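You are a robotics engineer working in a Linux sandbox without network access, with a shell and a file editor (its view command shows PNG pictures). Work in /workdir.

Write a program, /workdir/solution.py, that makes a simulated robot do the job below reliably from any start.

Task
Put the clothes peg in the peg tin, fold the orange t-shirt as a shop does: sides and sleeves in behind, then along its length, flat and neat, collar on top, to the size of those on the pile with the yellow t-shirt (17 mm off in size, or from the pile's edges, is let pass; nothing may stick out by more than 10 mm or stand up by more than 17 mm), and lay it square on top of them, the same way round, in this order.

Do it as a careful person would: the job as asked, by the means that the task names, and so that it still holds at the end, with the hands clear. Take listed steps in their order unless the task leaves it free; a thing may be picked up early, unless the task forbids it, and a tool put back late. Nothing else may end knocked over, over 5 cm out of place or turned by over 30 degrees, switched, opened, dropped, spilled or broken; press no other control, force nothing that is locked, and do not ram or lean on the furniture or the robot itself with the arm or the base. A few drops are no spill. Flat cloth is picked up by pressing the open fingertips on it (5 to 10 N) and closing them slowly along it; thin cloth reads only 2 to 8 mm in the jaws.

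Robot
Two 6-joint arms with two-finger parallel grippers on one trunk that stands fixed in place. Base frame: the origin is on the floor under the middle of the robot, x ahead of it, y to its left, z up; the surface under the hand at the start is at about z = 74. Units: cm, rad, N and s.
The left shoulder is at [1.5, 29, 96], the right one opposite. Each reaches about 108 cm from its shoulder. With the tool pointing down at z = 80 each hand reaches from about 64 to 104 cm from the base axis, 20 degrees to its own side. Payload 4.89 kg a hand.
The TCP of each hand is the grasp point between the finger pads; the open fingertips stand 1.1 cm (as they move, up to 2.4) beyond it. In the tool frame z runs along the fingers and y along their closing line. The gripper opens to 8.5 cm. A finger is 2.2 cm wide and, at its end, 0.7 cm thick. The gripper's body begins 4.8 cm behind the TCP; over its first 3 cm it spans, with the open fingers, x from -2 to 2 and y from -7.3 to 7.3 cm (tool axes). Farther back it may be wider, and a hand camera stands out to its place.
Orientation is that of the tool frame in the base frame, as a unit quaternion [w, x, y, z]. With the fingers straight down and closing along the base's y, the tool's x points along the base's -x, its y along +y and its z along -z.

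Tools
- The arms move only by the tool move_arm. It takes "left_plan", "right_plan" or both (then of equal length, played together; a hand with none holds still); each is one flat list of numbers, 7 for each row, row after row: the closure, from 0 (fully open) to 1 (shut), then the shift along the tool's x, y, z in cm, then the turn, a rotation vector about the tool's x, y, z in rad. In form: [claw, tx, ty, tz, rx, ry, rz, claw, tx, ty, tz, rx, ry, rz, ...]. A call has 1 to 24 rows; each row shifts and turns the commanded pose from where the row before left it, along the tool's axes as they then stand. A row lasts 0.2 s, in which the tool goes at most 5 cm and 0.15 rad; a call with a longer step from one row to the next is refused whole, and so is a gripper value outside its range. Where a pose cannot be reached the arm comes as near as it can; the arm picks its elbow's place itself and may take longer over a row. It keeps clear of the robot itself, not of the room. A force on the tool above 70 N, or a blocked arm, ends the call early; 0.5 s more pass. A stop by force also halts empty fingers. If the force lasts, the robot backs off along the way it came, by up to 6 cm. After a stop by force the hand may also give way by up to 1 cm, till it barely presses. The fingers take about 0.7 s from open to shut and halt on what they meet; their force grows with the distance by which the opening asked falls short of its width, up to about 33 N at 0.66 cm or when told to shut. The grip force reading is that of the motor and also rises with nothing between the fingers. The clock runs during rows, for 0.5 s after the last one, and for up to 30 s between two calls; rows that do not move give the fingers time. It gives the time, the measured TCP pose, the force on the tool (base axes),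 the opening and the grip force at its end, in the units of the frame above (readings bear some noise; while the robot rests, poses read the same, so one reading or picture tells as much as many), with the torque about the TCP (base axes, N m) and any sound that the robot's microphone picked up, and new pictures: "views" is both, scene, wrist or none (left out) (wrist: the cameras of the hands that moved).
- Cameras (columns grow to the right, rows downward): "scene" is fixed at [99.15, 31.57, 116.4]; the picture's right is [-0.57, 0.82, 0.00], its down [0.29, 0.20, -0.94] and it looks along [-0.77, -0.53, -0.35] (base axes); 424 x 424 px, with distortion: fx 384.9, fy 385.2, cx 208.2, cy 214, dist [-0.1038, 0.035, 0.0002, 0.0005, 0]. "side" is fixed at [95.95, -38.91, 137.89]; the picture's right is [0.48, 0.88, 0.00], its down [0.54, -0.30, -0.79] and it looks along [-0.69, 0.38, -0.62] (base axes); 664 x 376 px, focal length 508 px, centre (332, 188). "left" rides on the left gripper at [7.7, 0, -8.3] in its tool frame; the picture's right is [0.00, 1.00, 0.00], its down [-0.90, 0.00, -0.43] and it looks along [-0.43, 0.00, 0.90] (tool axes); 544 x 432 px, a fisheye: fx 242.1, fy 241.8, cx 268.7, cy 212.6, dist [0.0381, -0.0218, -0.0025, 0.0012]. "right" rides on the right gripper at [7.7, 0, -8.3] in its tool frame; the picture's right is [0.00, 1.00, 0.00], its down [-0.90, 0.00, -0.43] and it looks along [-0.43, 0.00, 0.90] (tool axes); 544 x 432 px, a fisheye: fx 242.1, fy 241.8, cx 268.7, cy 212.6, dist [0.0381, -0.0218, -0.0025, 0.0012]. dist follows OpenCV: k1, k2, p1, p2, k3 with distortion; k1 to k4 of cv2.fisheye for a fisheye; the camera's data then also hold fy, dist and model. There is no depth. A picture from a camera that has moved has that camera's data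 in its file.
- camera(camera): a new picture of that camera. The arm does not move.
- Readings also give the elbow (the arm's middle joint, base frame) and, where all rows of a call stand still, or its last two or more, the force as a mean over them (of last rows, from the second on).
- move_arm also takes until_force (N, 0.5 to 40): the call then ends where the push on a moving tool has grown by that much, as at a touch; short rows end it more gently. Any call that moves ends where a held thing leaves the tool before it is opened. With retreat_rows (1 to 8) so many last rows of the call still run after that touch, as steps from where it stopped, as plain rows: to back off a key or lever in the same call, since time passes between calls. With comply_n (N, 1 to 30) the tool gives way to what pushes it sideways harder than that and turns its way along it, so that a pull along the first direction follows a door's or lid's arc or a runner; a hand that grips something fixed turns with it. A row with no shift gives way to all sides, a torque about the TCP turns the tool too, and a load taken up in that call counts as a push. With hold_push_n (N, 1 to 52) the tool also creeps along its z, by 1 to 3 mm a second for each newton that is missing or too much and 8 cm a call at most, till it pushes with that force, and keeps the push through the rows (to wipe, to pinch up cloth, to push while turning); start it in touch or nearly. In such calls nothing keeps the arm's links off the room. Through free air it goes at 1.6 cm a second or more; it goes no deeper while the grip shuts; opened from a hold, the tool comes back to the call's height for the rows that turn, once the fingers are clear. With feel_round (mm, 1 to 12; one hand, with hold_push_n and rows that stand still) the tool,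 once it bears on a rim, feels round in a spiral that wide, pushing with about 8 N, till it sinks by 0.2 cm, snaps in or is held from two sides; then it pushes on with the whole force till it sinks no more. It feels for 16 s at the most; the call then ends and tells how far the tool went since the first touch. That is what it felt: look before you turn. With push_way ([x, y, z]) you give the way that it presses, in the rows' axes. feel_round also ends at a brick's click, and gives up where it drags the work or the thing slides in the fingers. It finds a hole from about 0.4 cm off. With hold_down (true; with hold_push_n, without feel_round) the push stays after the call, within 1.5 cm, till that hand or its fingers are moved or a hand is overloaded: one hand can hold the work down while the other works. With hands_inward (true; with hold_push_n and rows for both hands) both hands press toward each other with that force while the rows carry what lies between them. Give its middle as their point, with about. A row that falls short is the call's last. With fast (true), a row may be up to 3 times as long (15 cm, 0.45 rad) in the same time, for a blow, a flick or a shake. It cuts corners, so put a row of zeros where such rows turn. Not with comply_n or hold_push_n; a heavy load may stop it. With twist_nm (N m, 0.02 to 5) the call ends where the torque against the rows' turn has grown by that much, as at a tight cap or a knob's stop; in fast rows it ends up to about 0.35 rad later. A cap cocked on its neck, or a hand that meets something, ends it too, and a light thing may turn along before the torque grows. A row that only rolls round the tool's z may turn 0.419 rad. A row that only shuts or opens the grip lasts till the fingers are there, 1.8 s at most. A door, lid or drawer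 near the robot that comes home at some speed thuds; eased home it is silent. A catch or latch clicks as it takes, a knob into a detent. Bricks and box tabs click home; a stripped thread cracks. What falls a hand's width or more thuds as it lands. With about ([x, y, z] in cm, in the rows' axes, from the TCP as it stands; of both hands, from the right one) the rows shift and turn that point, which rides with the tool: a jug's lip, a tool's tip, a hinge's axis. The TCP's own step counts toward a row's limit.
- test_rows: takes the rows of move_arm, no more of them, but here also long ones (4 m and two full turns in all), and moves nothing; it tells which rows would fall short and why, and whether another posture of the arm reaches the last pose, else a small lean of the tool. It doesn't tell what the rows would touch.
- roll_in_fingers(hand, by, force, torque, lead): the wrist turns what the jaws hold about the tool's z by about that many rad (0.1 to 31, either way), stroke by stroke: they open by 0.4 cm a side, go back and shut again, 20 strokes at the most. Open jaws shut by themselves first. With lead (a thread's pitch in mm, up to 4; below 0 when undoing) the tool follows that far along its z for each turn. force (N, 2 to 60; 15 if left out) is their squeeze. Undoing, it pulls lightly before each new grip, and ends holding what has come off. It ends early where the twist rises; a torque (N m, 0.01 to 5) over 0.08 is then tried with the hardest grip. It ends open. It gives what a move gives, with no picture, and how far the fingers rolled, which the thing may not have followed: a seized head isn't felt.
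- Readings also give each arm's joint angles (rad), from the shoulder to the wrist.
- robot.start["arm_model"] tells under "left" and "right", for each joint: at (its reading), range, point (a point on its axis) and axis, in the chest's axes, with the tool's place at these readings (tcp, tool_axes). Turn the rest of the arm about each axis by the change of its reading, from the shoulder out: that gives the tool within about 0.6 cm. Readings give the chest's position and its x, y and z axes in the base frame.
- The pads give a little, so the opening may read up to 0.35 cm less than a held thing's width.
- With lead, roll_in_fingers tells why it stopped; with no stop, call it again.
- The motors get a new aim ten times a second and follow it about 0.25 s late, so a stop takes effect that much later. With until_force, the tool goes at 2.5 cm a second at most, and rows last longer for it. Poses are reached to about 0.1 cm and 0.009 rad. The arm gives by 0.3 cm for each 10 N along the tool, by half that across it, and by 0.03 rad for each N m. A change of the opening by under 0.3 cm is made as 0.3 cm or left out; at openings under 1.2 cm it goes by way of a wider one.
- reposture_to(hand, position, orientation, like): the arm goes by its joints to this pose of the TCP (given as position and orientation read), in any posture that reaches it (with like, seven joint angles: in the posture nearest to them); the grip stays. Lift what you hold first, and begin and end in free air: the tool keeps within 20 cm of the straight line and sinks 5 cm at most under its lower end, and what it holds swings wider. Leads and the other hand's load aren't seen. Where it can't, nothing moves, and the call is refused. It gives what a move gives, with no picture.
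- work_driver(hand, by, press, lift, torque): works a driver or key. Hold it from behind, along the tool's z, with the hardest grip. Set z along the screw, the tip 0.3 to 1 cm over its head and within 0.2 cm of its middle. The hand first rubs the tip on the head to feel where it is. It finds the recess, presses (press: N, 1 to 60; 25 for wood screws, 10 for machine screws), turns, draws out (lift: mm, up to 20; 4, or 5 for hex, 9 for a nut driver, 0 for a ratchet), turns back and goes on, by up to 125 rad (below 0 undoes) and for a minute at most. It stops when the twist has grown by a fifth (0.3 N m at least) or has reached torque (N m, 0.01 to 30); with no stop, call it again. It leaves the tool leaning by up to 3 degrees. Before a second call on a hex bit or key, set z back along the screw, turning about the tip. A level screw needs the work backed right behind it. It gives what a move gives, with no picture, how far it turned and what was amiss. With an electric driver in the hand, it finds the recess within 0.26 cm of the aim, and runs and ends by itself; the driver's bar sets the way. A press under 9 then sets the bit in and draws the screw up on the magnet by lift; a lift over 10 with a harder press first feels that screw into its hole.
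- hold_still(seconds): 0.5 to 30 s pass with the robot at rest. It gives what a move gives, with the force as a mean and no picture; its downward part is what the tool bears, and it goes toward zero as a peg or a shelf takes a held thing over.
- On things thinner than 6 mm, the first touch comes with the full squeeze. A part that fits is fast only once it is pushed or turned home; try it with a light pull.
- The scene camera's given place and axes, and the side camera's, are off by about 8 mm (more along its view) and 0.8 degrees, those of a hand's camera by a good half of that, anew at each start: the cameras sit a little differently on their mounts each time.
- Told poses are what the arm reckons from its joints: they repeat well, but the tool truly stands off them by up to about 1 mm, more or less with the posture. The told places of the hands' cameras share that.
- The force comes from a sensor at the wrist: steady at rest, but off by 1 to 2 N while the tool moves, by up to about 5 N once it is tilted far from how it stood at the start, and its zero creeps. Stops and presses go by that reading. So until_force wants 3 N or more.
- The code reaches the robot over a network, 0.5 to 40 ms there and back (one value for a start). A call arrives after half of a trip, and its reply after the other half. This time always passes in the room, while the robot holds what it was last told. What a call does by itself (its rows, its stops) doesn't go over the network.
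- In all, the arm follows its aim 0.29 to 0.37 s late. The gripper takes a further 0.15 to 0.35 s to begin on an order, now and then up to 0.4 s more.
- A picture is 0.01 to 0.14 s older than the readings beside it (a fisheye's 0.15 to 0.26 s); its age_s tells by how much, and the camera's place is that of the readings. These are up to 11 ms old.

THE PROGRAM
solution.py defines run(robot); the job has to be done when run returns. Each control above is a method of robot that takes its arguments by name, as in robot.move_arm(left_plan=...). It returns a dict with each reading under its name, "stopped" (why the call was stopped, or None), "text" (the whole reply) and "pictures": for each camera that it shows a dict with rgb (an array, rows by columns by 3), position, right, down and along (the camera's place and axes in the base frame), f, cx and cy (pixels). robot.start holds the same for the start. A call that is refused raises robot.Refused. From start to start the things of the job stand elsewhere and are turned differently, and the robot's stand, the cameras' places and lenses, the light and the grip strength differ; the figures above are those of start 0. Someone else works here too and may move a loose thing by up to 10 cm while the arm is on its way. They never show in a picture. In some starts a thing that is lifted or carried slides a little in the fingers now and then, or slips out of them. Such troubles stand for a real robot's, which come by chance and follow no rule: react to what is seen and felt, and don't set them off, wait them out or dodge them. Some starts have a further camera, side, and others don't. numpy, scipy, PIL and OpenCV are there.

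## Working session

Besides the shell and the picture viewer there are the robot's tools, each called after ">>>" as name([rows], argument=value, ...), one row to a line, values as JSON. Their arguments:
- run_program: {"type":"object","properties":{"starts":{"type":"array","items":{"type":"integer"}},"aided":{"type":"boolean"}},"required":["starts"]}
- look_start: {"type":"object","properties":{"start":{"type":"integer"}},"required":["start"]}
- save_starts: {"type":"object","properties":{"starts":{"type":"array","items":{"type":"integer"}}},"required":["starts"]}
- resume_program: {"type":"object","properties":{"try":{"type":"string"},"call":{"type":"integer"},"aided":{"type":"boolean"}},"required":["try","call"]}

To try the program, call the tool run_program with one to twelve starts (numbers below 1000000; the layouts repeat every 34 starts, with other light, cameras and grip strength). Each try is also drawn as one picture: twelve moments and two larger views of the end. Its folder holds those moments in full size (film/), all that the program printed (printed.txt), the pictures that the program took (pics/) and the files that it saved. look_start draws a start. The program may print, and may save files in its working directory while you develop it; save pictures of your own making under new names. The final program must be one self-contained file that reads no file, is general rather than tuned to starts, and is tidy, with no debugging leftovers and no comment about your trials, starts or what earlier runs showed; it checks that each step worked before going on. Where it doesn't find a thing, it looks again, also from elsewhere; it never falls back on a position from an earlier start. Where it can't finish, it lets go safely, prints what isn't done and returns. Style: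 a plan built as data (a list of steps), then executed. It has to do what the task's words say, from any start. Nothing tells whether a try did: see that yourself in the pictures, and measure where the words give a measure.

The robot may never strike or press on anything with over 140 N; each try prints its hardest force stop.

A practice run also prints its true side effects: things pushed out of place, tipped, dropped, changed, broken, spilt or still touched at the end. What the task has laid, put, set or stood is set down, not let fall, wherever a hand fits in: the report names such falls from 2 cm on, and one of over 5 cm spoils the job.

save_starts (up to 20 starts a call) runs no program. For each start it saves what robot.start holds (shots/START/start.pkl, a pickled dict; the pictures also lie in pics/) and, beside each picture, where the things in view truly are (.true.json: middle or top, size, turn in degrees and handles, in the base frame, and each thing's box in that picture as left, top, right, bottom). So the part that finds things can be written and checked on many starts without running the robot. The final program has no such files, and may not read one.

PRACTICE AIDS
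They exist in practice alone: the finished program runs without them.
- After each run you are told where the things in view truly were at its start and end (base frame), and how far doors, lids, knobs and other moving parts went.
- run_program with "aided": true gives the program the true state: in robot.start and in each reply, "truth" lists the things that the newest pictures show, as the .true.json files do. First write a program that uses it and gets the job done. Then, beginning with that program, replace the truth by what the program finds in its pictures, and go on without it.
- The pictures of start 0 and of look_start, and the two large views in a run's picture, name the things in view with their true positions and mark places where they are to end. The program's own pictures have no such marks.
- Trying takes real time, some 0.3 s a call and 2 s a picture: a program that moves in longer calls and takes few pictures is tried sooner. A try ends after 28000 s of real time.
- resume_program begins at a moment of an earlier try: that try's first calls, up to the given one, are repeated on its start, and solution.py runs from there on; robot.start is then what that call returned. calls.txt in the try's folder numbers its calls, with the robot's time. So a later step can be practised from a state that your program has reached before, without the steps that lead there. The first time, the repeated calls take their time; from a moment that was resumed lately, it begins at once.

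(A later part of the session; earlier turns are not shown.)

```bash
cd /workdir; cat src/b_pictures.py src/c_finding.py
```

```text
# ---------------------------------------------------------------- pictures

class Grid:
    """A square patch of the table as an image: rows run along x, columns along y."""

    def __init__(self, centre, radius, per_cm):
        self.origin = np.asarray(centre, float)[:2] - radius
        self.per_cm = per_cm
        self.size = int(2 * radius * per_cm) + 1
        self.places = self.xy(np.moveaxis(np.indices((self.size, self.size)), 0, -1))

    def xy(self, cells):
        return self.origin + np.asarray(cells, float) / self.per_cm

    def sample(self, image, xy, outside=0.0):
        cells = (np.reshape(xy, (-1, 2)) - self.origin).T * self.per_cm
        return ndimage.map_coordinates(image, cells, output=float, order=1, cval=outside).reshape(np.shape(xy)[:-1])

    def morphed(self, mask, operation, cm):
        side = 2 * int(round(cm * self.per_cm)) + 1
        return cv2.morphologyEx(mask.astype(np.uint8), operation, cv2.getStructuringElement(cv2.MORPH_ELLIPSE, (side, side))) > 0

    def opened(self, mask, cm):
        return self.morphed(mask, cv2.MORPH_OPEN, cm)

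    def grown(self, mask, cm):
        return self.morphed(mask, cv2.MORPH_DILATE, cm)

    def usual(self, image, cm):
        """The median of what lies within so many cm."""
        coarse = ndimage.median_filter(image[::self.per_cm, ::self.per_cm], 2 * int(cm) + 1)
        return cv2.resize(coarse, image.shape)

    def depth(self, mask):
        """The distance to the mask's outline, above zero inside it."""
        return (ndimage.distance_transform_edt(mask) - ndimage.distance_transform_edt(~mask) + 0.5 - mask) / self.per_cm

    def area(self, mask):
        return mask.sum() / self.per_cm ** 2

    def blobs(self, mask, least):
        """The connected parts of at least so many square cm, with their holes filled."""
        labels, _ = ndimage.label(mask)
        sizes = np.bincount(labels.ravel())[1:]
        return [ndimage.binary_fill_holes(labels == i + 1) for i in np.flatnonzero(sizes >= least * self.per_cm ** 2)]

    def outline(self, mask):
        """The mask's outline, anticlockwise."""
        contours, _ = cv2.findContours(mask.astype(np.uint8), cv2.RETR_EXTERNAL, cv2.CHAIN_APPROX_NONE)
        return self.xy(max(contours, key=len)[:, 0, ::-1])


class View:
    """A picture of a hand camera, with the error of its mount (shift and turn, in its own axes) taken out."""

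    def __init__(self, picture, mount, fingers_open=True):
        self.picture, self.fingers_open = picture, fingers_open
        told = np.array([picture["right"], picture["down"], picture["along"]], float).T
        self.position = np.array(picture["position"]) + told @ mount[:3]
        self.axes = told @ turned(mount[3:])

    def plan(self, grid, z):
        """The picture as seen from straight above on the level z, and where neither lens rim nor gripper hides it."""
        p, k = self.picture, self.picture["dist"]
        x, y, depth = np.moveaxis((np.insert(grid.places, 2, z, 2) - self.position) @ self.axes, -1, 0)
        radius = np.hypot(x, y) + 1e-9
        angle = np.minimum(np.arctan2(radius, depth), 1.5)
        scale = angle * np.polyval([k[3], k[2], k[1], k[0], 1.0], angle ** 2) / radius
        right, down = np.float32(p["f"] * x * scale), np.float32(p["fy"] * y * scale)
        image = cv2.remap(p["rgb"], right + np.float32(p["cx"]), down + np.float32(p["cy"]), cv2.INTER_LINEAR)
        fingers = (down > 28) & (np.abs(right) > 73) if self.fingers_open else down > 15
        return image, (np.hypot(right, down) < 262) & (down > 2 - p["cy"]) & (down < 135) & ~fingers

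    def onto(self, points, z):
        """Where the rays through points meet the level z."""
        rays = points - self.position
        return self.position[:2] + rays[..., :2] * (z - self.position[2]) / rays[..., 2:]


def grain_matches(grid, first, second):
    """Spots of the table's grain in two plans: where each shows them, and how sharply in each direction."""
    (a, a_valid), (b, b_valid) = first, second
    half, search = int(3.5 * grid.per_cm), int(2.2 * grid.per_cm)
    rim = half + search
    usable = ndimage.minimum_filter(a_valid & b_valid, 2 * half + 1)
    for r, c in itertools.product(range(rim, grid.size - rim, half), repeat=2):
        if not usable[r, c]:
            continue
        score = cv2.matchTemplate(b[r - rim:r + rim + 1, c - rim:c + rim + 1],
                                  a[r - half:r + half + 1, c - half:c + half + 1], cv2.TM_CCOEFF_NORMED)
        i, j = np.unravel_index(score.argmax(), score.shape)
        if score[i, j] < 0.55 or min(i, j) == 0 or max(i, j) == 2 * search:
            continue
        s = score[i - 1:i + 2, j - 1:j + 2].astype(float)
        twist = (s[0, 2] + s[2, 0] - s[0, 0] - s[2, 2]) / 4
        bend = np.array([[2 * s[1, 1] - s[0, 1] - s[2, 1], twist], [twist, 2 * s[1, 1] - s[1, 0] - s[1, 2]]])
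        if np.linalg.eigvalsh(bend)[0] > 0.002:
            fine = np.linalg.solve(bend, [s[2, 1] - s[0, 1], s[1, 2] - s[1, 0]]) / 2
            yield grid.xy((r, c)), grid.xy(fine + (r + i - search, c + j - search)), np.linalg.cholesky(bend).T


def calibrated_mounts(pictures, centre):
    """The errors of both hand cameras' mounts that make their (hand, picture) of the table agree."""
    grid = Grid(centre, 38, 4)
    views, plans = [View(picture, np.zeros(6)) for _, picture in pictures], []
    for view in views:
        image, valid = view.plan(grid, TABLE)
        grey = np.log(image.astype(np.float32).mean(2) + 8)
        detail = cv2.GaussianBlur(grey, (0, 0), 0.8) - cv2.GaussianBlur(grey, (0, 0), 4)
        steep = norm(grid.places - view.position[:2]) < 1.1 * (view.position[2] - TABLE)
        plans.append((np.clip(detail, -0.05, 0.05), valid & steep))
    pairs = []
    for pair in itertools.combinations(range(len(views)), 2):
        found = [np.array(part) for part in zip(*grain_matches(grid, plans[pair[0]], plans[pair[1]]))]
        if found:
            rays = [(np.insert(xy, 2, TABLE, 1) - views[k].position) @ views[k].axes for k, xy in zip(pair, found)]
            pairs.append((pair, rays, found[2]))

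    def misfit(values):
        mounts = dict(zip(HANDS, values.reshape(2, 6)))
        trial = [View(picture, mounts[hand]) for hand, picture in pictures]
        parts = [0.02 * values / np.tile([0.5, 0.5, 0.5, 0.01, 0.01, 0.01], 2)]
        for pair, rays, weight in pairs:
            a, b = (trial[k].onto(trial[k].position + ray @ trial[k].axes.T, TABLE) for k, ray in zip(pair, rays))
            parts.append(np.einsum("nij,nj->ni", weight, a - b).ravel())
        return np.concatenate(parts)

    values = np.zeros(12)
    for scale in (0.2, 0.06, 0.02):
        values = optimize.least_squares(misfit, values, loss="cauchy", f_scale=scale, x_scale="jac", max_nfev=25).x
    return dict(zip(HANDS, values.reshape(2, 6)))


def tints(image):
    """Redness, yellowness and brightness, on a logarithmic scale."""
    red, green, blue = np.moveaxis(np.log(cv2.GaussianBlur(image.astype(np.float32), (0, 0), 0.7) + 6), -1, 0)
    return np.stack([red - green, green - blue, green], -1)


class Colours:
    """How the colours of a view's plan differ from those of the bare table, whose front edge is given."""

    def __init__(self, view, edge, grid, z):
        wide = Grid(view.position, 32, 1)
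        image, valid = view.plan(wide, TABLE)
        tint = tints(image)[valid & (edge.local(wide.places)[..., 0] > 1)]
        wood = tint[(np.abs(tint[:, :2] - (0.13, 0.33)) < (0.23, 0.33)).all(1) & (tint[:, 2] > 3.8)]
        image, self.valid = view.plan(grid, z)
        reference = np.median(wood, 0) if len(wood) > 50 else (0.15, 0.3, 5.0)
        self.red, self.yellow, self.light = np.moveaxis(tints(image) - reference, -1, 0)
        self.orange = np.minimum(self.red - 0.5 * self.yellow, self.red + 0.05)
        self.on_table = edge.local(grid.places)[..., 0] > 0.3
        self.view, self.grid, self.z = view, grid, z

    def cloth(self):
        """All that is orange, even where glare pales it; its blurred rim counts from half of the strength nearby."""
        faint = self.valid & (self.orange > np.where(self.on_table, 0.065, 0.2))
        nearby = ndimage.maximum_filter(self.orange, int(1.6 * self.grid.per_cm))
        rim = self.grid.grown(self.grid.opened(~faint, 0.6), 0.5)
        return self.grid.opened(faint & ~(rim & (self.orange < 0.45 * nearby)), 0.2)

    def yellow_cloth(self):
        return self.valid & (self.yellow > 0.38) & (self.orange < -0.1)

    def green(self):
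        return self.valid & (self.red < -0.33) & (self.yellow > -0.45) & (self.yellow > 0.6 * self.red)

    def blue(self):
        return self.valid & (self.red < -0.25) & (self.yellow < -0.3)

    def bare(self):
        return (self.red > -0.22) & (self.yellow < 0.42) & (self.light > -1.35) & (self.orange < 0.17)

    def plain(self):
        """What has the table's colour and does not stand out from its surroundings."""
        layers = ((self.red, 0.1), (self.yellow, 0.13), (self.light, 0.45))
        return np.all([np.abs(layer - self.grid.usual(layer, 5)) < most for layer, most in layers], 0) & self.bare()


def height_map(views, grid, levels):
    """For each place, the level at which two views of the cloth's weave agree best."""
    def blurred(image, cm):
        return cv2.GaussianBlur(image, (0, 0), cm * grid.per_cm)

    def weave(view, z):
        grey = np.log(view.plan(grid, z)[0].astype(np.float32).mean(2) + 8)
        detail = blurred(grey, 0.08) - blurred(grey, 0.5)
        return detail / np.sqrt(blurred(detail ** 2, 0.5) + 1e-5)

    return levels[np.argmax([blurred(weave(views[0], z) * weave(views[1], z), 0.9) for z in levels], 0)]


# ---------------------------------------------------------------- finding things

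# The flat shirt: ahead from the middle of its neck toward the hem, and to the left.
SHIRT_LENGTH, BODY_HALF = 42.6, 16.0
NECK_POINT, SHOULDER_POINT, CUFF_TOP, CUFF_BOTTOM, ARMPIT = np.array(
    [(-1.6, 5.5), (2.7, 13.5), (8.5, 23.0), (16.3, 20.0), (15.8, 15.7)])
SHIRT_OUTLINE = mirrored([(0, 0), NECK_POINT, SHOULDER_POINT, CUFF_TOP, CUFF_BOTTOM, ARMPIT, (SHIRT_LENGTH, BODY_HALF)])
# A folded shirt: ahead from its middle toward the collar, and to the left, in halves of its length and width.
FOLDED_OUTLINE = mirrored([(0.88, 0), (0.91, 0.35), (1.0, 0.57), (0.87, 0.68), (0.8, 1.0), (-0.9, 0.95), (-0.98, 0.85), (-1.0, 0)])

TIN_SIDE = 11.0

Pile = namedtuple("Pile", "frame length width top")


class Shape:
    """The orange shirt's silhouette on the table."""

    def __init__(self, grid, mask, face_up=False):
        self.grid, self.mask, self.face_up = grid, mask, face_up
        self.depths = grid.depth(mask)
        self.outline = grid.outline(mask)
        self.centre = grid.places[mask].mean(0)
        self.area = grid.area(mask)

    def depth(self, xy):
        return self.grid.sample(self.depths, xy, -10.0)

    def edge(self, start, direction):
        """The last of the cloth along a ray."""
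        points = start + np.arange(0, 30, 0.1)[:, None] * direction
        inside = np.flatnonzero(self.depth(points) > 0)
        if not len(inside):
            raise Trouble("the shirt does not lie where it should")
        return points[inside[-1]]

    def fitted(self, frame, model):
        """The frame, moved so that points given in it lie on the outline, and how far inside each then is."""
        def misfit(change):
            return self.depth(frame.moved(*change).world(model))

        change = np.zeros(3)
        for scale in (2.0, 0.4):
            change = optimize.least_squares(misfit, change, loss="cauchy", f_scale=scale, x_scale=(1, 1, 3)).x
        return frame.moved(*change), misfit(change)


def find_shirt(colours, near):
    """The orange thing nearest to a place, or None."""
    grid = colours.grid
    blobs = [blob for blob in grid.blobs(colours.cloth(), 70) if np.percentile(colours.orange[blob], 80) > 0.15]
    if not blobs:
        return None
    mask = min(blobs, key=lambda blob: np.percentile(norm(grid.places[blob] - near), 20))
    return Shape(grid, mask, grid.area(mask & colours.blue()) > 2.5)


def find_edge(views, shirt):
    """The table's front edge: a frame on it whose ahead points into the table."""
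    grid = Grid(shirt - (18, 0), 36, 4)
    steps = []
    for view in views:
        image, valid = view.plan(grid, TABLE)
        step = ndimage.gaussian_filter(tints(image) * (3, 2, 1), (1.2, 2, 0), order=(1, 0, 0))
        steps.append(np.where(ndimage.minimum_filter(valid, 7), np.minimum(norm(step), 0.06), np.nan))
    steps = np.ma.masked_invalid(steps)
    agreed = steps.sum(0).filled(0) / np.maximum(steps.count(0), 4)
    line = spaced([(0, -30), (0, 30)], 0.5)
    frames = [Frame(shirt, angle).moved(-back) for angle in np.arange(-12, 12.1, 1) for back in np.arange(5, 50, 0.25)]
    strengths = np.percentile(grid.sample(agreed, np.array([frame.world(line) for frame in frames])), 35, axis=1)
    backs = np.array([frame.local(shirt)[0] for frame in frames])
    nearest = backs[strengths > 0.6 * strengths.max()].min()
    return frames[np.argmax(strengths * (backs < nearest + 2.5))]


def find_tin(colours):
    """A frame on the middle of the green tin, along one of its sides, or None."""
    for blob in colours.grid.blobs(colours.green(), 25):
        middle, sides, angle = cv2.minAreaRect(np.float32(colours.grid.places[blob]))
        if 8.5 < min(sides) and max(sides) < 18:
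            return Frame(middle, angle)
    return None


def find_peg(plans, near):
    """A frame on the peg, ahead along it, or None: a short bar, yellower than the table, with plain table on three sides."""
    grid = plans[0].grid
    tans, others = [], []
    for colours in plans:
        shirt = grid.grown(grid.opened(colours.cloth(), 1.3), 0.5)
        other = ~(colours.on_table & colours.bare()) & ~shirt
        tan = np.clip(colours.yellow - grid.usual(colours.yellow, 4.5), 0, 0.2)
        tans.append(np.where(colours.valid, tan * ~shirt * (np.abs(colours.orange) < 0.2) * (colours.light > -1.5), np.nan))
        others.append(np.where(colours.valid, np.where(other, 0.2, tan * ~shirt), np.nan))
    tan, other = (np.float32(np.ma.masked_invalid(layers).mean(0).filled(unseen)) for layers, unseen in ((tans, 0), (others, 0.2)))
    likely = np.exp(-(norm(grid.places - near) / 45) ** 2)
    patch = Grid((0, 0), 8, grid.per_cm)

    def mean(image, part):
        return cv2.filter2D(image, -1, np.float32(part / part.sum()))

    best, peg = 0.065, None
    for angle in range(-90, 90, 5):
        along, aside = np.moveaxis(Frame((0, 0), angle).local(patch.places), -1, 0)
        round_it = [(np.abs(along) < 4) & (np.abs(way * aside - 2.4) < 0.9) for way in (1, -1)]
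        round_it += [(np.abs(way * along - 6) < 1.5) & (np.abs(aside) < 1) for way in (1, -1)]
        second = np.sort([mean(other, part) for part in round_it], 0)[2]
        score = (mean(tan, (np.abs(along) < 3.8) & (np.abs(aside) < 0.9)) - 1.5 * second) * likely
        if score.max() > best:
            best, peg = score.max(), Frame(grid.places[np.unravel_index(score.argmax(), score.shape)], angle)
    return peg


def find_pile(plans, known=None):
    """The yellow shirt on its pile, ahead toward its collar, or None; a known pile gives its size and height."""
    sights, guess = [], None
    for colours in plans:
        grid = colours.grid
        mask = max(grid.blobs(colours.yellow_cloth(), 40), key=np.sum, default=None)
        if mask is None:
            continue
        hidden = grid.grown(~colours.valid | grid.opened(colours.cloth(), 1.8), 0.8)
        outline = grid.outline(mask)[::3]
        sights.append((colours.view, np.insert(outline[grid.sample(hidden, outline, 1) < 0.5], 2, colours.z, 1)))
        if guess is None or grid.area(mask) > guess[0]:
            guess = grid.area(mask), grid.places[mask].mean(0)
    if sum(len(points) for _, points in sights) < 40:
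        return None
    model = Grid((0, 0), 20, 10)
    usual = np.array([21.9, 18.0, TABLE + 4.2] if known is None else known[1:])
    inside = np.zeros((model.size, model.size), np.uint8)
    cv2.fillPoly(inside, [np.int32(np.round((FOLDED_OUTLINE * usual[:2] / 2 - model.origin) * model.per_cm))[:, ::-1]], 1)
    depths = model.depth(inside > 0)

    def misfit(values):
        points = np.vstack([view.onto(seen, values[5] - 0.8) for view, seen in sights])
        local = Frame(values[:2], values[2]).local(points) * usual[:2] / values[3:5]
        return np.append(model.sample(depths, local, -8.0), (values[3:] - usual) * (0.3 if known is None else 30))

    starts = [(*guess[1], angle) for angle in range(0, 360, 45)]
    if known is not None:
        starts = [(*known.frame.origin, known.frame.angle), (*guess[1], known.frame.angle)]
    fit = min((optimize.least_squares(misfit, (*start, *usual), loss="soft_l1", f_scale=0.2, x_scale=(1, 1, 5, 1, 1, 1))
               for start in starts), key=lambda fit: fit.cost)
    if np.median(np.abs(fit.fun)) > 0.4:
        return None
    return Pile(Frame(fit.x[:2], fit.x[2]), *fit.x[3:])


def find_hem(shape):
    """A frame on the middle of the hem, ahead out of the shirt, or None: a straight end between two square corners."""
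    model = spaced([(-10, BODY_HALF), (0, BODY_HALF), (0, -BODY_HALF), (-10, -BODY_HALF)], 1.0)
    corners = cv2.approxPolyDP(np.float32(shape.outline), 1.2, True)[:, 0]
    best, hem = 0.55, None
    for a, b in zip(corners, np.roll(corners, -1, 0)):
        if norm(b - a) > 12:
            side = Frame((a + b) / 2, bearing(b - a) - 90)
            spare = abs(BODY_HALF - norm(b - a) / 2)
            for shift in (0, spare, -spare):
                frame, misfit = shape.fitted(side.moved(0, shift), model)
                close = np.exp(-(misfit / 2.0) ** 2)
                score = min(close[:8].mean(), close[-8:].mean()) * close[8:-8].mean()
                if score > best:
                    best, hem = score, frame
    return hem


def find_flat_shirt(shape):
    """The frame of the shirt if it lies open from hem to neck, else None."""
    hem = find_hem(shape)
    if hem is None:
        return None
    body = spaced([(22, BODY_HALF), (SHIRT_LENGTH, BODY_HALF), (SHIRT_LENGTH, -BODY_HALF), (22, -BODY_HALF)], 2.0)
    neck = spaced(mirrored([(0, 0), NECK_POINT, (NECK_POINT + SHOULDER_POINT) / 2])[[2, 1, 0, 4, 3]], 0.7)
    frame, misfit = shape.fitted(hem.moved(-SHIRT_LENGTH), np.vstack([body, neck]))
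    if np.percentile(np.abs(misfit), 85) > 1.0 or shape.depth(frame.world(spaced([(5, 11), (5, -11)], 2))).min() < 0:
        return None
    return frame


def straightened(shape, frame, stations):
    """The frame, moved onto the middle line of a folded shirt, whose sides are taken at stations along it."""
    for _ in range(2):
        middles = [np.mean([frame.local(shape.edge(frame.world((s, 0)), way * frame.left))[1] for way in (1, -1)])
                   for s in stations]
        slope, offset = np.polyfit(stations, middles, 1)
        frame = frame.moved(0, offset, np.degrees(np.arctan(slope)))
    return frame


def half_widths(shape, frame, stations):
    """How far the cloth reaches to the left and to the right at stations along a frame."""
    return np.array([[way * frame.local(shape.edge(frame.world((s, 0)), way * frame.left))[1] for way in (1, -1)]
                     for s in stations])
```

```bash
cd /workdir; cat src/d_handling.py src/e_table.py
```

```text
# ---------------------------------------------------------------- handling cloth

# One fingertip stands on the cloth at the anchor; the other comes from outward of it and sweeps the cloth's end up to it.
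# Of the two ways round that the hand can do so, the one nearer to yaw is preferred.
Bite = namedtuple("Bite", "anchor outward yaw")


def ways_to_bite(hand, bite):
    """Efforts, tool axes and balls of the poses in reach whose fingertips are level and close about along outward."""
    ways = []
    for swerve, flip, lean in itertools.product(range(-40, 41, 8), (90, -90), range(-40, 41, 4)):
        yaw = bearing(bite.outward) + flip + swerve
        axes = leaned(pointing_down(yaw), lean, heading(yaw))
        arm = posture(hand, at(bite.anchor + 1.5 * bite.outward, TABLE + 3.5), axes)
        if arm.spare >= 1.6 and abs(arm.roll) < 155 and arm.room > 31:
            ways.append((lean ** 2 / 20 + swerve ** 2 / 10 + 0.1 * abs(wrap(yaw - swerve - bite.yaw)), axes, arm.balls))
    if not ways:
        raise Trouble(f"the {hand} hand cannot pinch at {np.round(bite.anchor)}")
    return [np.array(column) for column in zip(*sorted(ways, key=lambda way: way[0])[:200])]


def easiest_axes(bites):
    """For each hand, the tool axes for its bite; two hands keep clear of each other."""
    efforts, axes, balls = zip(*(ways_to_bite(hand, bite) for hand, bite in bites.items()))
    chosen = [0]
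    if len(bites) == 2:
        both = np.where(gap(balls[0][:, None], balls[1]) > 1.8, efforts[0][:, None] + efforts[1], np.inf)
        if np.isinf(both.min()):
            raise Trouble("the hands are in each other's way")
        chosen = np.unravel_index(both.argmin(), both.shape)
    return {hand: ways[index] for hand, ways, index in zip(bites, axes, chosen)}


def sweep_up(arms, bites, axes, opening, thickness, push):
    """Presses the open fingertips on the cloth and closes them along it."""
    spots, sweeps = {}, {}
    for hand, bite in bites.items():
        closing, pointing = axes[hand][:2, 1], axes[hand][:2, 2]
        sweeps[hand] = closing * np.sign(closing @ bite.outward)
        spots[hand] = at(bite.anchor + sweeps[hand] * opening / 2 + unit(pointing) * min(0.8, 3 * norm(pointing)),
                         TABLE + thickness + 1.1 * norm(pointing))
    arms.travel({hand: (*reachable(hand, spots[hand] + 7 * UP, axes[hand]), opening) for hand in bites})
    arms.move({hand: [(spots[hand] + 3.5 * UP, axes[hand])] for hand in bites}, rest=1)
    unloaded = {hand: arms.force(hand)[2] for hand in bites}
    arms.move({hand: [(spots[hand] - 0.1 * UP,)] for hand in bites}, step=0.5, until_force=6)
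    for _ in range(16):
        felt = {hand: arms.force(hand)[2] - unloaded[hand] for hand in bites}
        if all(abs(force - push) < 1.8 for force in felt.values()):
            break
        arms.move({hand: [(arms.tip(hand) + UP * (-0.25 if force < 1 else min((force - push) / 28, 0.5)),)]
                   for hand, force in felt.items()}, rest=1)
    rise = 0.02 * opening + 0.006 * opening ** 2   # the fingertips reach farther as they close
    widths = [*np.linspace(opening, 1.3, max(2, round(opening / 0.8)))[1:], 0.0]
    arms.move({hand: [(arms.tip(hand) + (1 - width / opening) * at(-sweeps[hand] * (opening - 0.3) / 2, rise), None, width)
                      for width in widths] for hand in bites}, rest=3)


def pinch(arms, bites, opening, thickness=0.2):
    """Takes the cloth; a hand that closes on nothing tries once more, wider and firmer."""
    axes = easiest_axes(bites)
    sweep_up(arms, bites, axes, opening, thickness, 4.5)
    again = {hand: bite._replace(anchor=bite.anchor - 0.5 * bite.outward) for hand, bite in bites.items() if not arms.holds(hand)}
    if again:
        let_go(arms, dict.fromkeys(again, (0, 0)))
        sweep_up(arms, again, axes, opening + 1.2, thickness, 6.5)
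    if not all(map(arms.holds, bites)):
        let_go(arms, {hand: 1.5 * bite.outward for hand, bite in bites.items()})
        raise Missed("the fingers did not get the cloth")


def check_held(arms, hands):
    for hand in hands:
        if not arms.holds(hand):
            raise Trouble(f"the cloth has slipped from the {hand} hand")


def let_go(arms, brushes, opening=2.6, rise=0.0):
    """Opens the fingers and takes them away, first by a level brush that lays the pinched end of the cloth down."""
    starts = {hand: arms.tip(hand) + UP * abs(arms.axes(hand)[2, 1]) * opening / 2 for hand in brushes}
    arms.move({hand: [(starts[hand], None, opening)] for hand in brushes})
    arms.move({hand: [reachable(hand, starts[hand] + at(brush, z - norm(arms.axes(hand)[:2, 2])), arms.axes(hand))
                      for z in (rise, 7)] for hand, brush in brushes.items()}, step=3)


class Span:
    """Both hands as they hold the cloth: the two ends of a level bar, which is moved by a frame on its middle."""

    def __init__(self, arms):
        left, right = (arms.tip(hand)[:2] for hand in HANDS)
        self.arms, self.z = arms, arms.tip("left")[2]
        self.frame = Frame((left + right) / 2, bearing(left - right) - 90)
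        self.half = norm(left - right) / 2
        self.yaws = {hand: yaw_of(arms.axes(hand)) - self.frame.angle for hand in HANDS}

    def poses(self, frame, z):
        """The poses of the left and the right hand, whose fingers point inward as far as their wrists need."""
        for inward in range(0, 37, 3):
            poses = [reachable(hand, at(frame.world((0, SIDE[hand] * self.half)), z),
                               leaned(pointing_down(self.yaws[hand] + frame.angle), inward, -SIDE[hand] * frame.left))
                     for hand in HANDS]
            if gap(*(posture(hand, *pose).balls for hand, pose in zip(HANDS, poses))) > 2.2:
                return poses
        raise Trouble("the hands are in each other's way")

    def move(self, stations, **options):
        """Goes through a list of (frame, height), turning by small steps."""
        path = []
        for frame, z in stations:
            turn = wrap(frame.angle - self.frame.angle)
            for share in np.linspace(0, 1, int(abs(turn) / 15) + 2)[1:]:
                between = Frame(self.frame.origin + share * (frame.origin - self.frame.origin), self.frame.angle + share * turn)
                path.append(self.poses(between, self.z + share * (z - self.z)))
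            self.frame, self.z = frame, z
        self.arms.move(dict(zip(HANDS, zip(*path))), **options)
        check_held(self.arms, HANDS)

    def tauten(self, most, pull=1.2):
        """Takes the hands apart till the cloth between them pulls, or to a half spacing of most."""
        def tension():
            self.move([(self.frame, self.z)], rest=2)
            return (self.arms.force("right") - self.arms.force("left"))[:2] @ self.frame.left / 2

        slack = tension()
        while self.half < most:
            self.half += 0.3
            if tension() - slack > pull:
                break


# ---------------------------------------------------------------- the work table

AHEAD, ASIDE = (1, 0), (0, 1)

# One of the hands has to get to the point, and to pinch there along closing unless that is None.
Task = namedtuple("Task", "hands point closing")


def both_hands(ahead, aside, closing=None):
    return [Task([hand], (ahead, SIDE[hand] * aside), closing) for hand in HANDS]


class Bench:
    """The arms with their cameras, and what they have found out about the table."""

    def __init__(self, robot):
        self.arms = Arms(robot)
        self.mounts = {hand: np.zeros(6) for hand in HANDS}
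        self.shirt = np.mean([self.arms.tip(hand)[:2] for hand in HANDS], 0)   # where it was last seen or laid
        self.edge = Frame(self.shirt - (22, 0), 0)
        self.peg = self.tin = self.pile = None
        self.axis = None                                                       # the shirt's frame, once it lies flat
        self.area = self.free = None                                           # a grid, and where it shows nothing in the way
        self.refuge = self.shirt                                               # where to set down what the hands hold
        self.last_look = None, None

    def view(self, hand):
        return View(self.arms.picture(hand), self.mounts[hand], self.arms.width(hand) > FULL_OPENING - 0.5)

    def colours(self, view, grid, z):
        return Colours(view, self.edge, grid, z)

    def parked(self, hand, target):
        """A pose off to the hand's own side, out of the other's way and view."""
        y = SIDE[hand] * max(SIDE[hand] * target[1] + 42, 16)
        return reachable(hand, at((np.clip(target[0] - 10, 48, 62), y), TABLE + 30), pointing_down(-15 * SIDE[hand]))

    def look(self, hand, target, height=48, yaw=0, opening=FULL_OPENING, park=True):
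        """A view from so high over the target, or from as near to that as the arm gets."""
        if park and norm(self.arms.tip(OTHER[hand])[:2] - self.arms.tip(hand)[:2]) < 25:
            self.arms.travel({each: self.parked(each, self.arms.tip(hand)[:2] + (0, -20 * SIDE[each])) for each in HANDS})
        outward = outward_of(hand, target)
        for back in sorted(range(-30, 70, 3), key=abs):
            axes = leaned(pointing_down(yaw), np.degrees(np.arctan2(back, height)), outward)
            tip = at(target - back * outward - 0.15 * height * heading(yaw), TABLE + height) - axes @ CAMERA
            arm = posture(hand, tip, axes)
            if arm.spare > 1.8 and arm.room > 33 and abs(arm.roll) < 165:
                break
        else:
            raise Trouble(f"the {hand} camera does not get over {np.round(target)}")
        goals = {hand: (tip, axes, opening)}
        if park:
            goals[OTHER[hand]] = self.parked(OTHER[hand], target)
        self.arms.travel(goals, rest=1)
        return self.view(hand)

    def nearer_hand(self, xy):
        return min(HANDS, key=lambda hand: norm(xy - SHOULDER[hand][:2]))

    def search(self, finder, near, what, height=48, hand=None):
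        """What a finder makes of a view near a place; where it finds nothing, it gets views from elsewhere."""
        for offset, yaw in (((0, 0), 0), ((0, 0), 70), ((0, 16), 0), ((0, -16), 0), ((14, 0), 0), ((-10, 0), -70)):
            target = near + offset
            found = finder(self.look(hand or self.nearer_hand(target), target, height, yaw))
            if found is not None:
                return found
            height, hand = 48, None
        raise Trouble(f"the {what} is not to be seen")

    def see_shirt(self, z=TABLE + 0.4):
        """The whole of the shirt's silhouette on a level; a new view is taken unless the arms stand as at the last one."""
        def finder(view):
            colours = self.colours(view, Grid(self.shirt, 40, 5), z)
            shape = find_shirt(colours, self.shirt)
            if shape is not None:
                self.shirt = shape.centre
                if not (colours.grid.grown(shape.mask, 0.6) & ~colours.valid).any():
                    self.last_look = self.arms.reading, view
                    return shape
            return None

        reading, view = self.last_look
        hand = "right" if z < TABLE + 3 else None
        return reading is self.arms.reading and finder(view) or self.search(finder, self.shirt, "orange shirt", 50, hand)

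    def pile_in(self, view):
        return find_pile([self.colours(view, Grid(self.pile.frame.origin, 32, 6), self.pile.top - 0.8)], self.pile)

    def see_pile(self):
        self.pile = self.search(self.pile_in, self.pile.frame.origin, "pile", 42)

    def beside_things(self, margin):
        """The part of the area that is clear of the pile and the tin by a margin."""
        things = ((self.pile.frame, (self.pile.length / 2, self.pile.width / 2)), (self.tin, (TIN_SIDE / 2,) * 2))
        return np.all([(np.abs(frame.local(self.area.places)) - half).max(-1) > margin for frame, half in things], 0)

    def map_table(self, views):
        """Notes where most views show the table bare, but for the things of the job."""
        self.area = Grid(self.edge.world((25, -5)), 70, 2)
        seen, taken = np.zeros((2, self.area.size, self.area.size))
        for view in views:
            colours = self.colours(view, self.area, TABLE)
            steep = norm(self.area.places - view.position[:2]) < 1.25 * (view.position[2] - TABLE)
            shown = steep & colours.on_table & ~self.area.grown(~colours.valid, 1)
            shirt = find_shirt(colours, self.shirt)
            seen += shown
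            taken += shown & ~colours.plain() & (shirt is None or ~self.area.grown(shirt.mask, 3))
        self.free = (seen > 0) & ~self.area.opened(taken > 0.45 * seen, 0.3)
        self.free |= ~self.beside_things(3) | (norm(self.area.places - self.peg.origin) < 7)

    def room_for(self, footprint, tasks, angles, edge_gaps):
        """The frame in which a footprint, given by its left half, lies best on the bare table and the tasks are easiest."""
        footprint = np.vstack([spaced(footprint, 4) * (1, share) for share in np.linspace(-1, 1, 9)])
        clearance = self.area.depth(self.free & self.beside_things(0) | (self.edge.local(self.area.places)[..., 0] < 1))
        origins = self.edge.world(list(itertools.product(range(-8, 30), range(-50, 30))))
        options = []
        for angle in angles:
            turn = Frame((0, 0), self.edge.angle + angle)
            points = origins[:, None] + turn.world(footprint)
            gaps = self.edge.local(points)[..., 0].min(1)
            cost = 4 * np.maximum(0, 3 - self.area.sample(clearance, points).min(1)) ** 2
            cost += 1.5 * (gaps - np.clip(gaps, *edge_gaps)) ** 2 + 0.0006 * (angle - angles[0]) ** 2
            cost += 0.001 * norm(points.mean(1) - self.shirt) ** 2
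            for hands, point, closing in tasks:
                places, line = origins + turn.world(point), None if closing is None else turn.world(closing)
                cost += np.min([strain(hand, places, line) for hand in hands], 0) ** 2
            options.append((cost.min(), Frame(origins[cost.argmin()], turn.angle)))
        best = min(options, key=lambda option: option[0])[1]
        self.refuge = best.world(footprint.mean(0))
        return best
```

```bash
cd /workdir; cat src/f_steps.py
```

```text
# ---------------------------------------------------------------- the table and the peg

def survey(bench):
    """Looks the table over with both hand cameras, sets them right against each other and finds the things."""
    def shirt_in(view):
        shape = find_shirt(bench.colours(view, Grid(bench.shirt, 60, 2), TABLE + 3), bench.shirt)
        return shape and shape.centre

    found = [centre for centre in (shirt_in(bench.view(hand)) for hand in HANDS) if centre is not None]
    bench.shirt = min(found, key=lambda centre: norm(centre - bench.shirt)) if found else bench.search(shirt_in, bench.shirt, "orange shirt")
    stations = [("left", (2, 26), 48, 0), ("left", (0, 8), 34, -100), ("left", (4, 6), 44, 60),
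                ("right", (-2, 6), 46, 85), ("right", (12, -16), 48, 0), ("right", (0, -14), 32, -90)]
    pictures = [(hand, bench.look(hand, bench.shirt + offset, height, yaw).picture) for hand, offset, height, yaw in stations]
    bench.mounts = calibrated_mounts(pictures, bench.shirt)
    views = [View(picture, bench.mounts[hand]) for hand, picture in pictures]
    bench.shirt = next(centre for centre in (*map(shirt_in, views[3:]), bench.shirt) if centre is not None)
    bench.edge = find_edge(views, bench.shirt)

    def sought(finder, z, what):
        grid = Grid(bench.edge.world((25, 15)), 42, 4)
        return (finder([bench.colours(view, grid, z) for view in views[:4]])
                or bench.search(lambda view: finder([bench.colours(view, grid, z)]), bench.edge.world((20, 22)), what))

    bench.pile = sought(find_pile, TABLE + 3.4, "pile")
    bench.tin = sought(lambda plans: next(filter(None, map(find_tin, plans)), None), TABLE + 3, "peg tin")
    bench.peg = sought(lambda plans: find_peg(plans, bench.shirt), TABLE + 1, "clothes peg")
    bench.map_table(views)


def tin_in(bench, view):
    return find_tin(bench.colours(view, Grid(bench.tin.origin, 24, 5), TABLE + 3.5))


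def peg_is_in_tin(bench):
    def finder(view):
        tin = tin_in(bench, view)
        if tin is None:
            return None
        bench.tin = tin
        colours = bench.colours(view, Grid(tin.origin, 6, 6), TABLE + 1.4)
        wood = (colours.red > -0.2) & (colours.yellow > -0.05) & (norm(colours.grid.places - tin.origin) < 4.6)
        return colours.grid.area(colours.grid.opened(wood, 0.2)) > 3

    return bench.search(finder, bench.tin.origin, "peg tin", 28)


def take_peg(bench):
    """Picks the peg up, after a last look from close above it; gives the hand that holds it."""
    arms = bench.arms

    def finder(view):
        return find_peg([bench.colours(view, Grid(bench.peg.origin, 24, 6), TABLE + 1)], bench.peg.origin)

    bench.peg = bench.search(finder, bench.peg.origin, "clothes peg", 32, "left")
    for _ in range(4):
        hand = "left" if norm(bench.peg.origin - SHOULDER["left"][:2]) < 88 else "right"
        yaw = (bench.peg.angle + 110) % 180 - 110
        arms.travel({hand: (*reachable(hand, at(bench.peg.origin, TABLE + 11), pointing_down(yaw)), 4.4),
                     OTHER[hand]: bench.parked(OTHER[hand], bench.peg.origin)}, rest=1)
        aimed, seen = bench.peg, finder(View(arms.picture(hand), bench.mounts[hand]))
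        bench.peg = seen or bench.search(finder, aimed.origin, "clothes peg", 32)
        if seen and norm(seen.origin - aimed.origin) < 1.5:
            break
    else:
        raise Trouble("the clothes peg does not show in one place")
    bench.refuge = bench.peg.origin
    axes = pointing_down(yaw + (bench.peg.angle - yaw + 90) % 180 - 90)
    arms.move({hand: [reachable(hand, at(bench.peg.origin, TABLE + 3), axes)]})
    arms.move({hand: [(at(bench.peg.origin, TABLE + 0.35),)]}, until_force=8)
    arms.move({hand: [(None, None, 0.0)]})
    if not 0.9 < arms.width(hand) < 2.4:
        let_go(arms, {hand: (0, 0)}, 4.4)
        raise Trouble("the peg is not in the jaws")
    arms.move({hand: [(arms.tip(hand) + 9 * UP,)]})
    return hand


def put_peg_in_tin(bench):
    """Sets the peg down on the tin's floor, from corner to corner."""
    arms = bench.arms
    if peg_is_in_tin(bench):
        return
    hand = take_peg(bench)
    for _ in range(4):
        aimed = bench.tin
        seen = (tin_in(bench, bench.look(hand, aimed.origin, 27, -15 * SIDE[hand], None, park=False))
                or tin_in(bench, bench.look(hand, aimed.origin, 45, 0, None, park=False)))
        if seen is None:
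            raise Trouble("the peg tin is not to be seen")
        bench.tin = seen
        if norm(seen.origin - aimed.origin) < 2.5:
            break
    axes = pointing_down((bench.tin.angle + 15 * SIDE[hand]) % 90 - 45 - 15 * SIDE[hand])
    arms.move({hand: [reachable(hand, at(bench.tin.origin, z), axes) for z in (TABLE + 8, TABLE + 5)]})
    arms.move({hand: [(at(bench.tin.origin, TABLE + 0.85),)]}, until_force=5)
    if arms.tip(hand)[2] > TABLE + 2.2:
        raise Trouble("the peg does not get down into the tin")
    let_go(arms, {hand: (0, 0)}, 3.4)


# ---------------------------------------------------------------- spreading the shirt

def loose_end(shape):
    """A bite at the corner of the cloth that sticks out farthest, along its more open side."""
    rays = shape.outline - shape.centre
    corner = np.argmax(norm(rays) + 0.15 * rays @ heading(-60))
    tip = shape.outline[corner]
    sides = []
    for way in (1, -1):
        run = np.roll(shape.outline, -corner, 0)[::way]
        near, far = (run[np.argmax(norm(run - tip) * (np.arange(len(run)) > 0) > cm)] for cm in (4, 6.5))
        along = unit(near - tip)
        sides.append((norm(far - shape.centre), Bite(tip + 4.0 * along + 1.9 * way * across(along), -along, -40)))
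    return max(sides, key=lambda side: side[0])[1]


def stretch_out(bench, shape):
    """Draws the shirt out by a loose end, takes the end that trails, and lays it down taut over the table's edge."""
    arms = bench.arms
    line = bench.room_for([(-4, 13), (10, 14), (25, 12), (45, 4)], [Task(["left"], (0, 7), ASIDE), Task(["right"], (43, 0), None)],
                          (-90, -80, -70), (2, 4))
    pinch(arms, {"right": loose_end(shape)}, 4.2)
    axes = pointing_down(line.angle)
    arms.move({"right": [reachable("right", at(arms.tip("right"), TABLE + 24), arms.axes("right"))]})
    arms.travel({"right": reachable("right", at(line.origin, TABLE + 50), axes)}, rest=3)
    arms.move({"right": [reachable("right", at(line.world((ahead, 0)), TABLE + height), axes)
                         for ahead, height in ((0, 43), (21.5, 23), (43, 3.5))]})
    check_held(arms, ["right"])
    view = bench.look("left", line.world((-3, 3)), 40, line.angle, park=False)
    trail = find_shirt(bench.colours(view, Grid(line.origin, 26, 6), TABLE + 0.8), line.world((8, 0)))
    if trail is None:
        raise Trouble("the trailing end of the shirt is not to be seen")
    local = line.local(trail.outline)
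    end = trail.outline[np.argmin(local[:, 0] + np.maximum(0, 4 - local[:, 1]) * 2)]
    pinch(arms, {"left": Bite(end + 2.0 * line.ahead - 2.1 * line.left, line.left, line.angle)}, 4.2)

    lay = bench.room_for([(0, 17), (16, 17), (22, 24), (28, 23), (39, 19)], both_hands(0, 22) + both_hands(37, 15),
                         (0, 5, -5, 10), (-4, -4))
    span = Span(arms)
    span.half = min(span.half, 20.4)
    span.move([(span.frame, TABLE + 22), (lay.moved(8), TABLE + 38), (lay, TABLE + 38)])
    span.tauten(21.8)
    span.move([(lay, TABLE + 30), (lay.moved(13), TABLE + 26), (lay.moved(28), TABLE + 11.6)])
    span.half = 15
    span.move([(lay.moved(37), TABLE + 1.5)])
    let_go(arms, dict.fromkeys(HANDS, (0, 0)), 4.2)
    bench.shirt = lay.world((24, 0))


def lay_by_hem(bench, shape, hem):
    """Lifts the shirt by both corners of its hem and lays it where the hands can fold it."""
    arms = bench.arms
    tasks = (both_hands(-2, 15) + both_hands(40, 15) + [Task(HANDS, (40, 15 * way), ASIDE) for way in (1, -1)]
             + both_hands(41.5, 7.5, AHEAD) + both_hands(0.5, 7.5) + both_hands(18.5, 7.5, AHEAD))
    lay = bench.room_for([NECK_POINT, SHOULDER_POINT, (11, 22), CUFF_BOTTOM, ARMPIT, (SHIRT_LENGTH, BODY_HALF)], tasks,
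                         (0, -10, *range(10, 71, 10)), (2, 20))
    upright = np.sign(hem.left[1])
    bites = {}
    for hand in HANDS:
        way = upright * SIDE[hand]
        side = hem.local(shape.edge(hem.world((-4, 0)), way * hem.left))[1] - way * 1.4
        anchor = shape.edge(hem.world((-8, side)), hem.ahead) - 2.2 * hem.ahead
        bites[hand] = Bite(anchor, hem.ahead, bearing(upright * hem.ahead) - lay.angle - 1)
    pinch(arms, bites, 3.2)
    span = Span(arms)
    hang = lay.moved(-2)
    span.move([(Frame(span.frame.origin - 4 * hem.ahead, span.frame.angle), TABLE + 8), (hang.moved(14), TABLE + 31),
               (hang.moved(4), TABLE + 45.5), (hang, TABLE + 45.5)])
    span.tauten(BODY_HALF + 1)
    span.half -= 0.6
    span.move([(hang, TABLE + 39), (lay.moved(34), TABLE + 6), (lay.moved(40.3), TABLE + 0.7)], rest=1)
    let_go(arms, dict.fromkeys(HANDS, 3 * lay.ahead))
    bench.shirt = lay.world((21, 0))


def spread_shirt(bench):
    """Brings the shirt to lie flat and face down, with its hem away from the robot."""
    laid = False
    for _ in range(8):
        shape = bench.see_shirt()
        axis, hem = find_flat_shirt(shape), find_hem(shape)
        if laid and axis is not None and not shape.face_up:
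            bench.axis = axis
            return
        laid = hem is not None
        if laid:
            lay_by_hem(bench, shape, hem)
        else:
            stretch_out(bench, shape)
    raise Trouble("the shirt does not get flat")


# ---------------------------------------------------------------- folding

def fold_over(bench, anchor, outward, crease, draw, height):
    """Pinches an edge and lays it over a crease so far beside the shirt's middle line, drawn toward the collar by so much."""
    arms, axis = bench.arms, bench.axis
    hand = bench.nearer_hand(anchor)
    arms.travel({OTHER[hand]: bench.parked(OTHER[hand], axis.world((20, 0)))})
    pinch(arms, {hand: Bite(anchor, outward, axis.angle)}, 2.8)
    along, aside = axis.local(anchor)
    target = axis.world((along - draw, 2 * crease - aside))
    middle, spoke = (anchor + target) / 2, (anchor - target) / 2
    yaw = yaw_of(arms.axes(hand))
    mirror = yaw + (2 * (axis.angle - yaw) + 90) % 180 - 90
    arms.move({hand: [reachable(hand, at(middle + spoke * np.cos(angle), TABLE + np.interp(angle, (0, np.pi), (0.6, height))
                                         + 0.9 * norm(spoke) * np.sin(angle)), pointing_down(yaw if angle < 1.5 else mirror))
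                      for angle in np.radians([30, 60, 90, 120, 150, 180])]}, step=3, rest=1)
    check_held(arms, [hand])
    let_go(arms, {hand: -1.5 * unit(spoke)}, rise=0.3)


def fold_side(bench, way):
    """Folds a side in by its corner of the hem."""
    axis, shape = bench.axis, bench.see_shirt()
    outward = way * axis.left
    anchor = shape.edge(axis.world((SHIRT_LENGTH - 3, 0)), outward) - 2.0 * outward
    anchor = shape.edge(anchor - 8 * axis.ahead, axis.ahead) - 2.4 * axis.ahead
    fold_over(bench, anchor, outward, way * (bench.pile.width / 2 - 1.3), -0.3, 1.1)


SLEEVE_BITE, SLEEVE_DRAW, SLEEVE_IN = 3.3, 2.5, 1.8


def fold_sleeve(bench, way):
    """Folds a sleeve in by its outer edge, near the armpit's end of it."""
    axis, shape = bench.axis, bench.see_shirt()
    local = axis.local(shape.outline) * (1, way)
    local = local[local[:, 0] < 25]
    station = np.clip(local[local[:, 1] > local[:, 1].max() - 4.5, 0].max() - SLEEVE_BITE, 11, 16.5)
    ends = [shape.edge(axis.world((station + shift, 0)), way * axis.left) for shift in (-1.2, 0, 1.2)]
    outward = unit(way * axis.left + np.clip(way * (ends[0] - ends[2]) @ axis.left / 2.4, -0.2, 0.4) * axis.ahead)
    fold_over(bench, ends[1] - 2.0 * outward, outward, way * (bench.pile.width / 2 - SLEEVE_IN), SLEEVE_DRAW, 1.2 if way > 0 else 1.9)


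def folded_in(bench, way, stations, spare):
    """Whether a side of the shirt is no wider than the pile, with so much to spare, at stations along it."""
    reach = half_widths(bench.see_shirt(TABLE + 0.8), bench.axis, stations)[:, 0 if way > 0 else 1]
    return bench.pile.width / 2 - 3.5 < reach.min() and reach.max() < bench.pile.width / 2 + spare


HEM_BITE, HEM_SHORT, PACKET_BITE = 2.0, -1.1, 3.5


def twin_bites(anchors, axis):
    """Bites for both hands at the far end of something that lies along an axis, with their cameras outward."""
    return {hand: Bite(anchors[hand], axis.ahead, axis.angle - 90 * SIDE[hand]) for hand in HANDS}


def fold_length(bench):
    """Takes the hem in both hands and lays it over to the collar."""
    arms = bench.arms
    shape = bench.see_shirt(TABLE + 0.9)
    axis = straightened(shape, bench.axis, (7, 10, 13, 16, 30, 34, 38))
    axis = axis.moved(axis.local(shape.outline)[:, 0].min() - NECK_POINT[0])
    aside = half_widths(shape, axis, [SHIRT_LENGTH - 2.5]).mean() - 2.4
    anchors = {hand: shape.edge(axis.world((30, SIDE[hand] * aside)), axis.ahead) - HEM_BITE * axis.ahead for hand in HANDS}
    pinch(arms, twin_bites(anchors, axis), HEM_BITE + 1.2, 0.3)
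    span = Span(arms)
    span.half = norm(anchors["left"] - anchors["right"]) / 2 + 0.2
    start, end = axis.local(span.frame.origin)[0], HEM_SHORT + HEM_BITE
    middle, radius = (start + end) / 2, (start - end) / 2
    span.move([(axis.moved(middle + radius * np.cos(angle)), TABLE + 1.5 + 0.6 * radius * np.sin(angle))
               for angle in np.radians([30, 60, 90, 120, 150])] + [(axis.moved(end), TABLE + 1.8)], step=3.5, rest=1)
    let_go(arms, dict.fromkeys(HANDS, -2.5 * axis.ahead))
    bench.axis, bench.shirt = axis, axis.world((10, 0))


def bounds(shape, frame):
    """The least and the greatest coordinates of a silhouette in a frame."""
    local = frame.local(shape.outline)
    return np.array([local.min(0), local.max(0)])


def has_pile_size(bench):
    shape = bench.see_shirt(TABLE + 1.1)
    size = np.ptp(bounds(shape, straightened(shape, bench.axis, (6, 9, 12, 15, 18))), axis=0)
    return (np.abs(size - (bench.pile.length, bench.pile.width)) < 2.2).all()


# ---------------------------------------------------------------- the pile

def lay_on_pile(bench):
    """Lifts the packet by its fold and lays it on the pile toward the robot, which turns it face up."""
    arms = bench.arms
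    shape = bench.see_shirt(TABLE + 1.1)
    bench.see_pile()
    axis = straightened(shape, bench.axis, (6, 9, 12, 15, 18))
    fold = np.mean([axis.local(shape.edge(axis.world((10, aside)), axis.ahead))[0] for aside in (-5, 0, 5)])
    length = fold - bounds(shape, axis)[0, 0] + 1.3
    grip = axis.moved(fold - PACKET_BITE)
    pinch(arms, twin_bites({hand: grip.world((0, 6.5 * SIDE[hand])) for hand in HANDS}, axis), PACKET_BITE + 1.5, 0.4)
    span = Span(arms)
    span.half = 6.65
    span.move([(grip.moved(-1.5), TABLE + 7), (grip.moved(-10.5), TABLE + 18), (grip.moved(-13.5), TABLE + 22),
               (grip.moved(-11.5), TABLE + 27)], step=3.5)
    pile, top = bench.pile.frame, bench.pile.top
    span.move([(pile.moved(length / 2), top + length - 1.5)], step=4, rest=1)
    bench.pile_in(bench.view("left"))
    span.move([(pile.moved(length / 2 - 2.5), top + length - 6), (pile.moved(7.5 - length / 2), top + 3.8),
               (pile.moved(4.3 - length / 2), top + 1.1)], step=3, rest=1)
    let_go(arms, dict.fromkeys(HANDS, -3.5 * pile.ahead), rise=0.3)
    bench.shirt = pile.origin


def lies_square(bench):
    shape = bench.see_shirt(bench.pile.top + 1.6)
    off = bounds(shape, bench.pile.frame) - np.outer((-0.5, 0.5), (bench.pile.length, bench.pile.width))
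    return shape.face_up and np.abs(off).max() < 2.0


def relief(bench):
    """Places on the packet, and their heights."""
    centre = bench.pile.frame.origin
    views = [bench.look(bench.nearer_hand(centre), centre + (0, aside), 31) for aside in (-6, 6)]
    grid = Grid(centre, 17, 8)
    shape = find_shirt(bench.colours(views[0], grid, bench.pile.top + 2), centre)
    if shape is None:
        raise Trouble("the shirt is not on the pile")
    inside = shape.depths > 1.0
    return grid.places[inside], height_map(views, grid, bench.pile.top + np.arange(0, 6.5, 0.1))[inside]


def pat_flat(bench):
    """Presses the highest parts of the packet down with the fingertips."""
    arms, hand = bench.arms, bench.nearer_hand(bench.pile.frame.origin)
    axes = pointing_down(bench.pile.frame.angle)
    for _ in range(3):
        places, heights = relief(bench)
        lofts = heights - np.median(heights)
        if np.percentile(lofts, 99) < 0.6:
            return
        for _ in range(4):
            if lofts.max() < 0.5:
                break
            spot = places[lofts > lofts.max() - 0.15]
            spot = spot[np.argmin(norm(spot - np.median(spot, 0)))]
            above = reachable(hand, at(spot, heights.max() + 1.5), axes)
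            arms.travel({hand: (above[0] + 2 * UP, above[1], 1.4)})
            arms.move({hand: [above]})
            arms.move({hand: [(at(spot, bench.pile.top + 0.8),)]}, step=0.5, until_force=6)
            arms.move({hand: [(above[0] + 2 * UP,)]}, step=2)
            lofts[norm(places - spot) < 4] = 0


# ---------------------------------------------------------------- the plan

def set_down(bench):
    """Lays whatever the hands hold down on the table, and opens them."""
    arms = bench.arms
    carrier = next(filter(arms.holds, HANDS[::-1]), None)
    for hand in HANDS:
        if hand != carrier:
            let_go(arms, {hand: (0, 0)}, 4.2)
            arms.travel({hand: bench.parked(hand, bench.refuge)})
    if carrier:
        height = 10 if arms.width(carrier) > 0.9 and bench.axis is None else 48
        axes = pointing_down(yaw_of(arms.axes(carrier)))
        arms.move({carrier: [reachable(carrier, at(place, TABLE + z), axes)
                             for place, z in ((arms.tip(carrier), height), (bench.refuge, height), (bench.refuge, 6))]})
        arms.move({carrier: [(at(bench.refuge, TABLE + 0.4),)]}, until_force=4)
        let_go(arms, {carrier: (0, 0)}, 4.2)


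# A step's action is followed by its check, if it has one. Where either fails, the plan goes on from the step named as fallback.
Step = namedtuple("Step", "aim action check fallback")
SPREAD = "spread the shirt face down"
PLAN = [
    Step("find the things on the table", survey, None, None),
    Step("put the peg in the tin", put_peg_in_tin, peg_is_in_tin, None),
    Step(SPREAD, spread_shirt, None, None),
    *(Step(f"fold the {name} side in", partial(fold_side, way=way),
           partial(folded_in, way=way, stations=(38, 40), spare=1.2), SPREAD) for name, way in SIDE.items()),
    *(Step(f"fold the {name} sleeve in", partial(fold_sleeve, way=way),
           partial(folded_in, way=way, stations=range(5, 40, 2), spare=2.0), SPREAD) for name, way in SIDE.items()),
    Step("fold the shirt along its length", fold_length, has_pile_size, SPREAD),
    Step("lay the shirt square on the pile", lay_on_pile, lies_square, SPREAD),
    Step("pat the shirt flat", pat_flat, lies_square, SPREAD),
]
MOST_SETBACKS = 8


def run(robot):
    bench = Bench(robot)
    aims = [step.aim for step in PLAN]
    index = setbacks = 0
    while index < len(PLAN) and setbacks < MOST_SETBACKS:
        step = PLAN[index]
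        try:
            step.action(bench)
            if step.check and not step.check(bench):
                raise Trouble("the result is not as it should be")
            index += 1
        except Trouble as trouble:
            print(f"Could not {step.aim}: {trouble}.")
            setbacks += 1
            if step.fallback and not isinstance(trouble, Missed):
                index = aims.index(step.fallback)
            set_down(bench)
    print("Done." if index == len(PLAN) else "Not done: " + "; ".join(aims[index:]) + ".")
```

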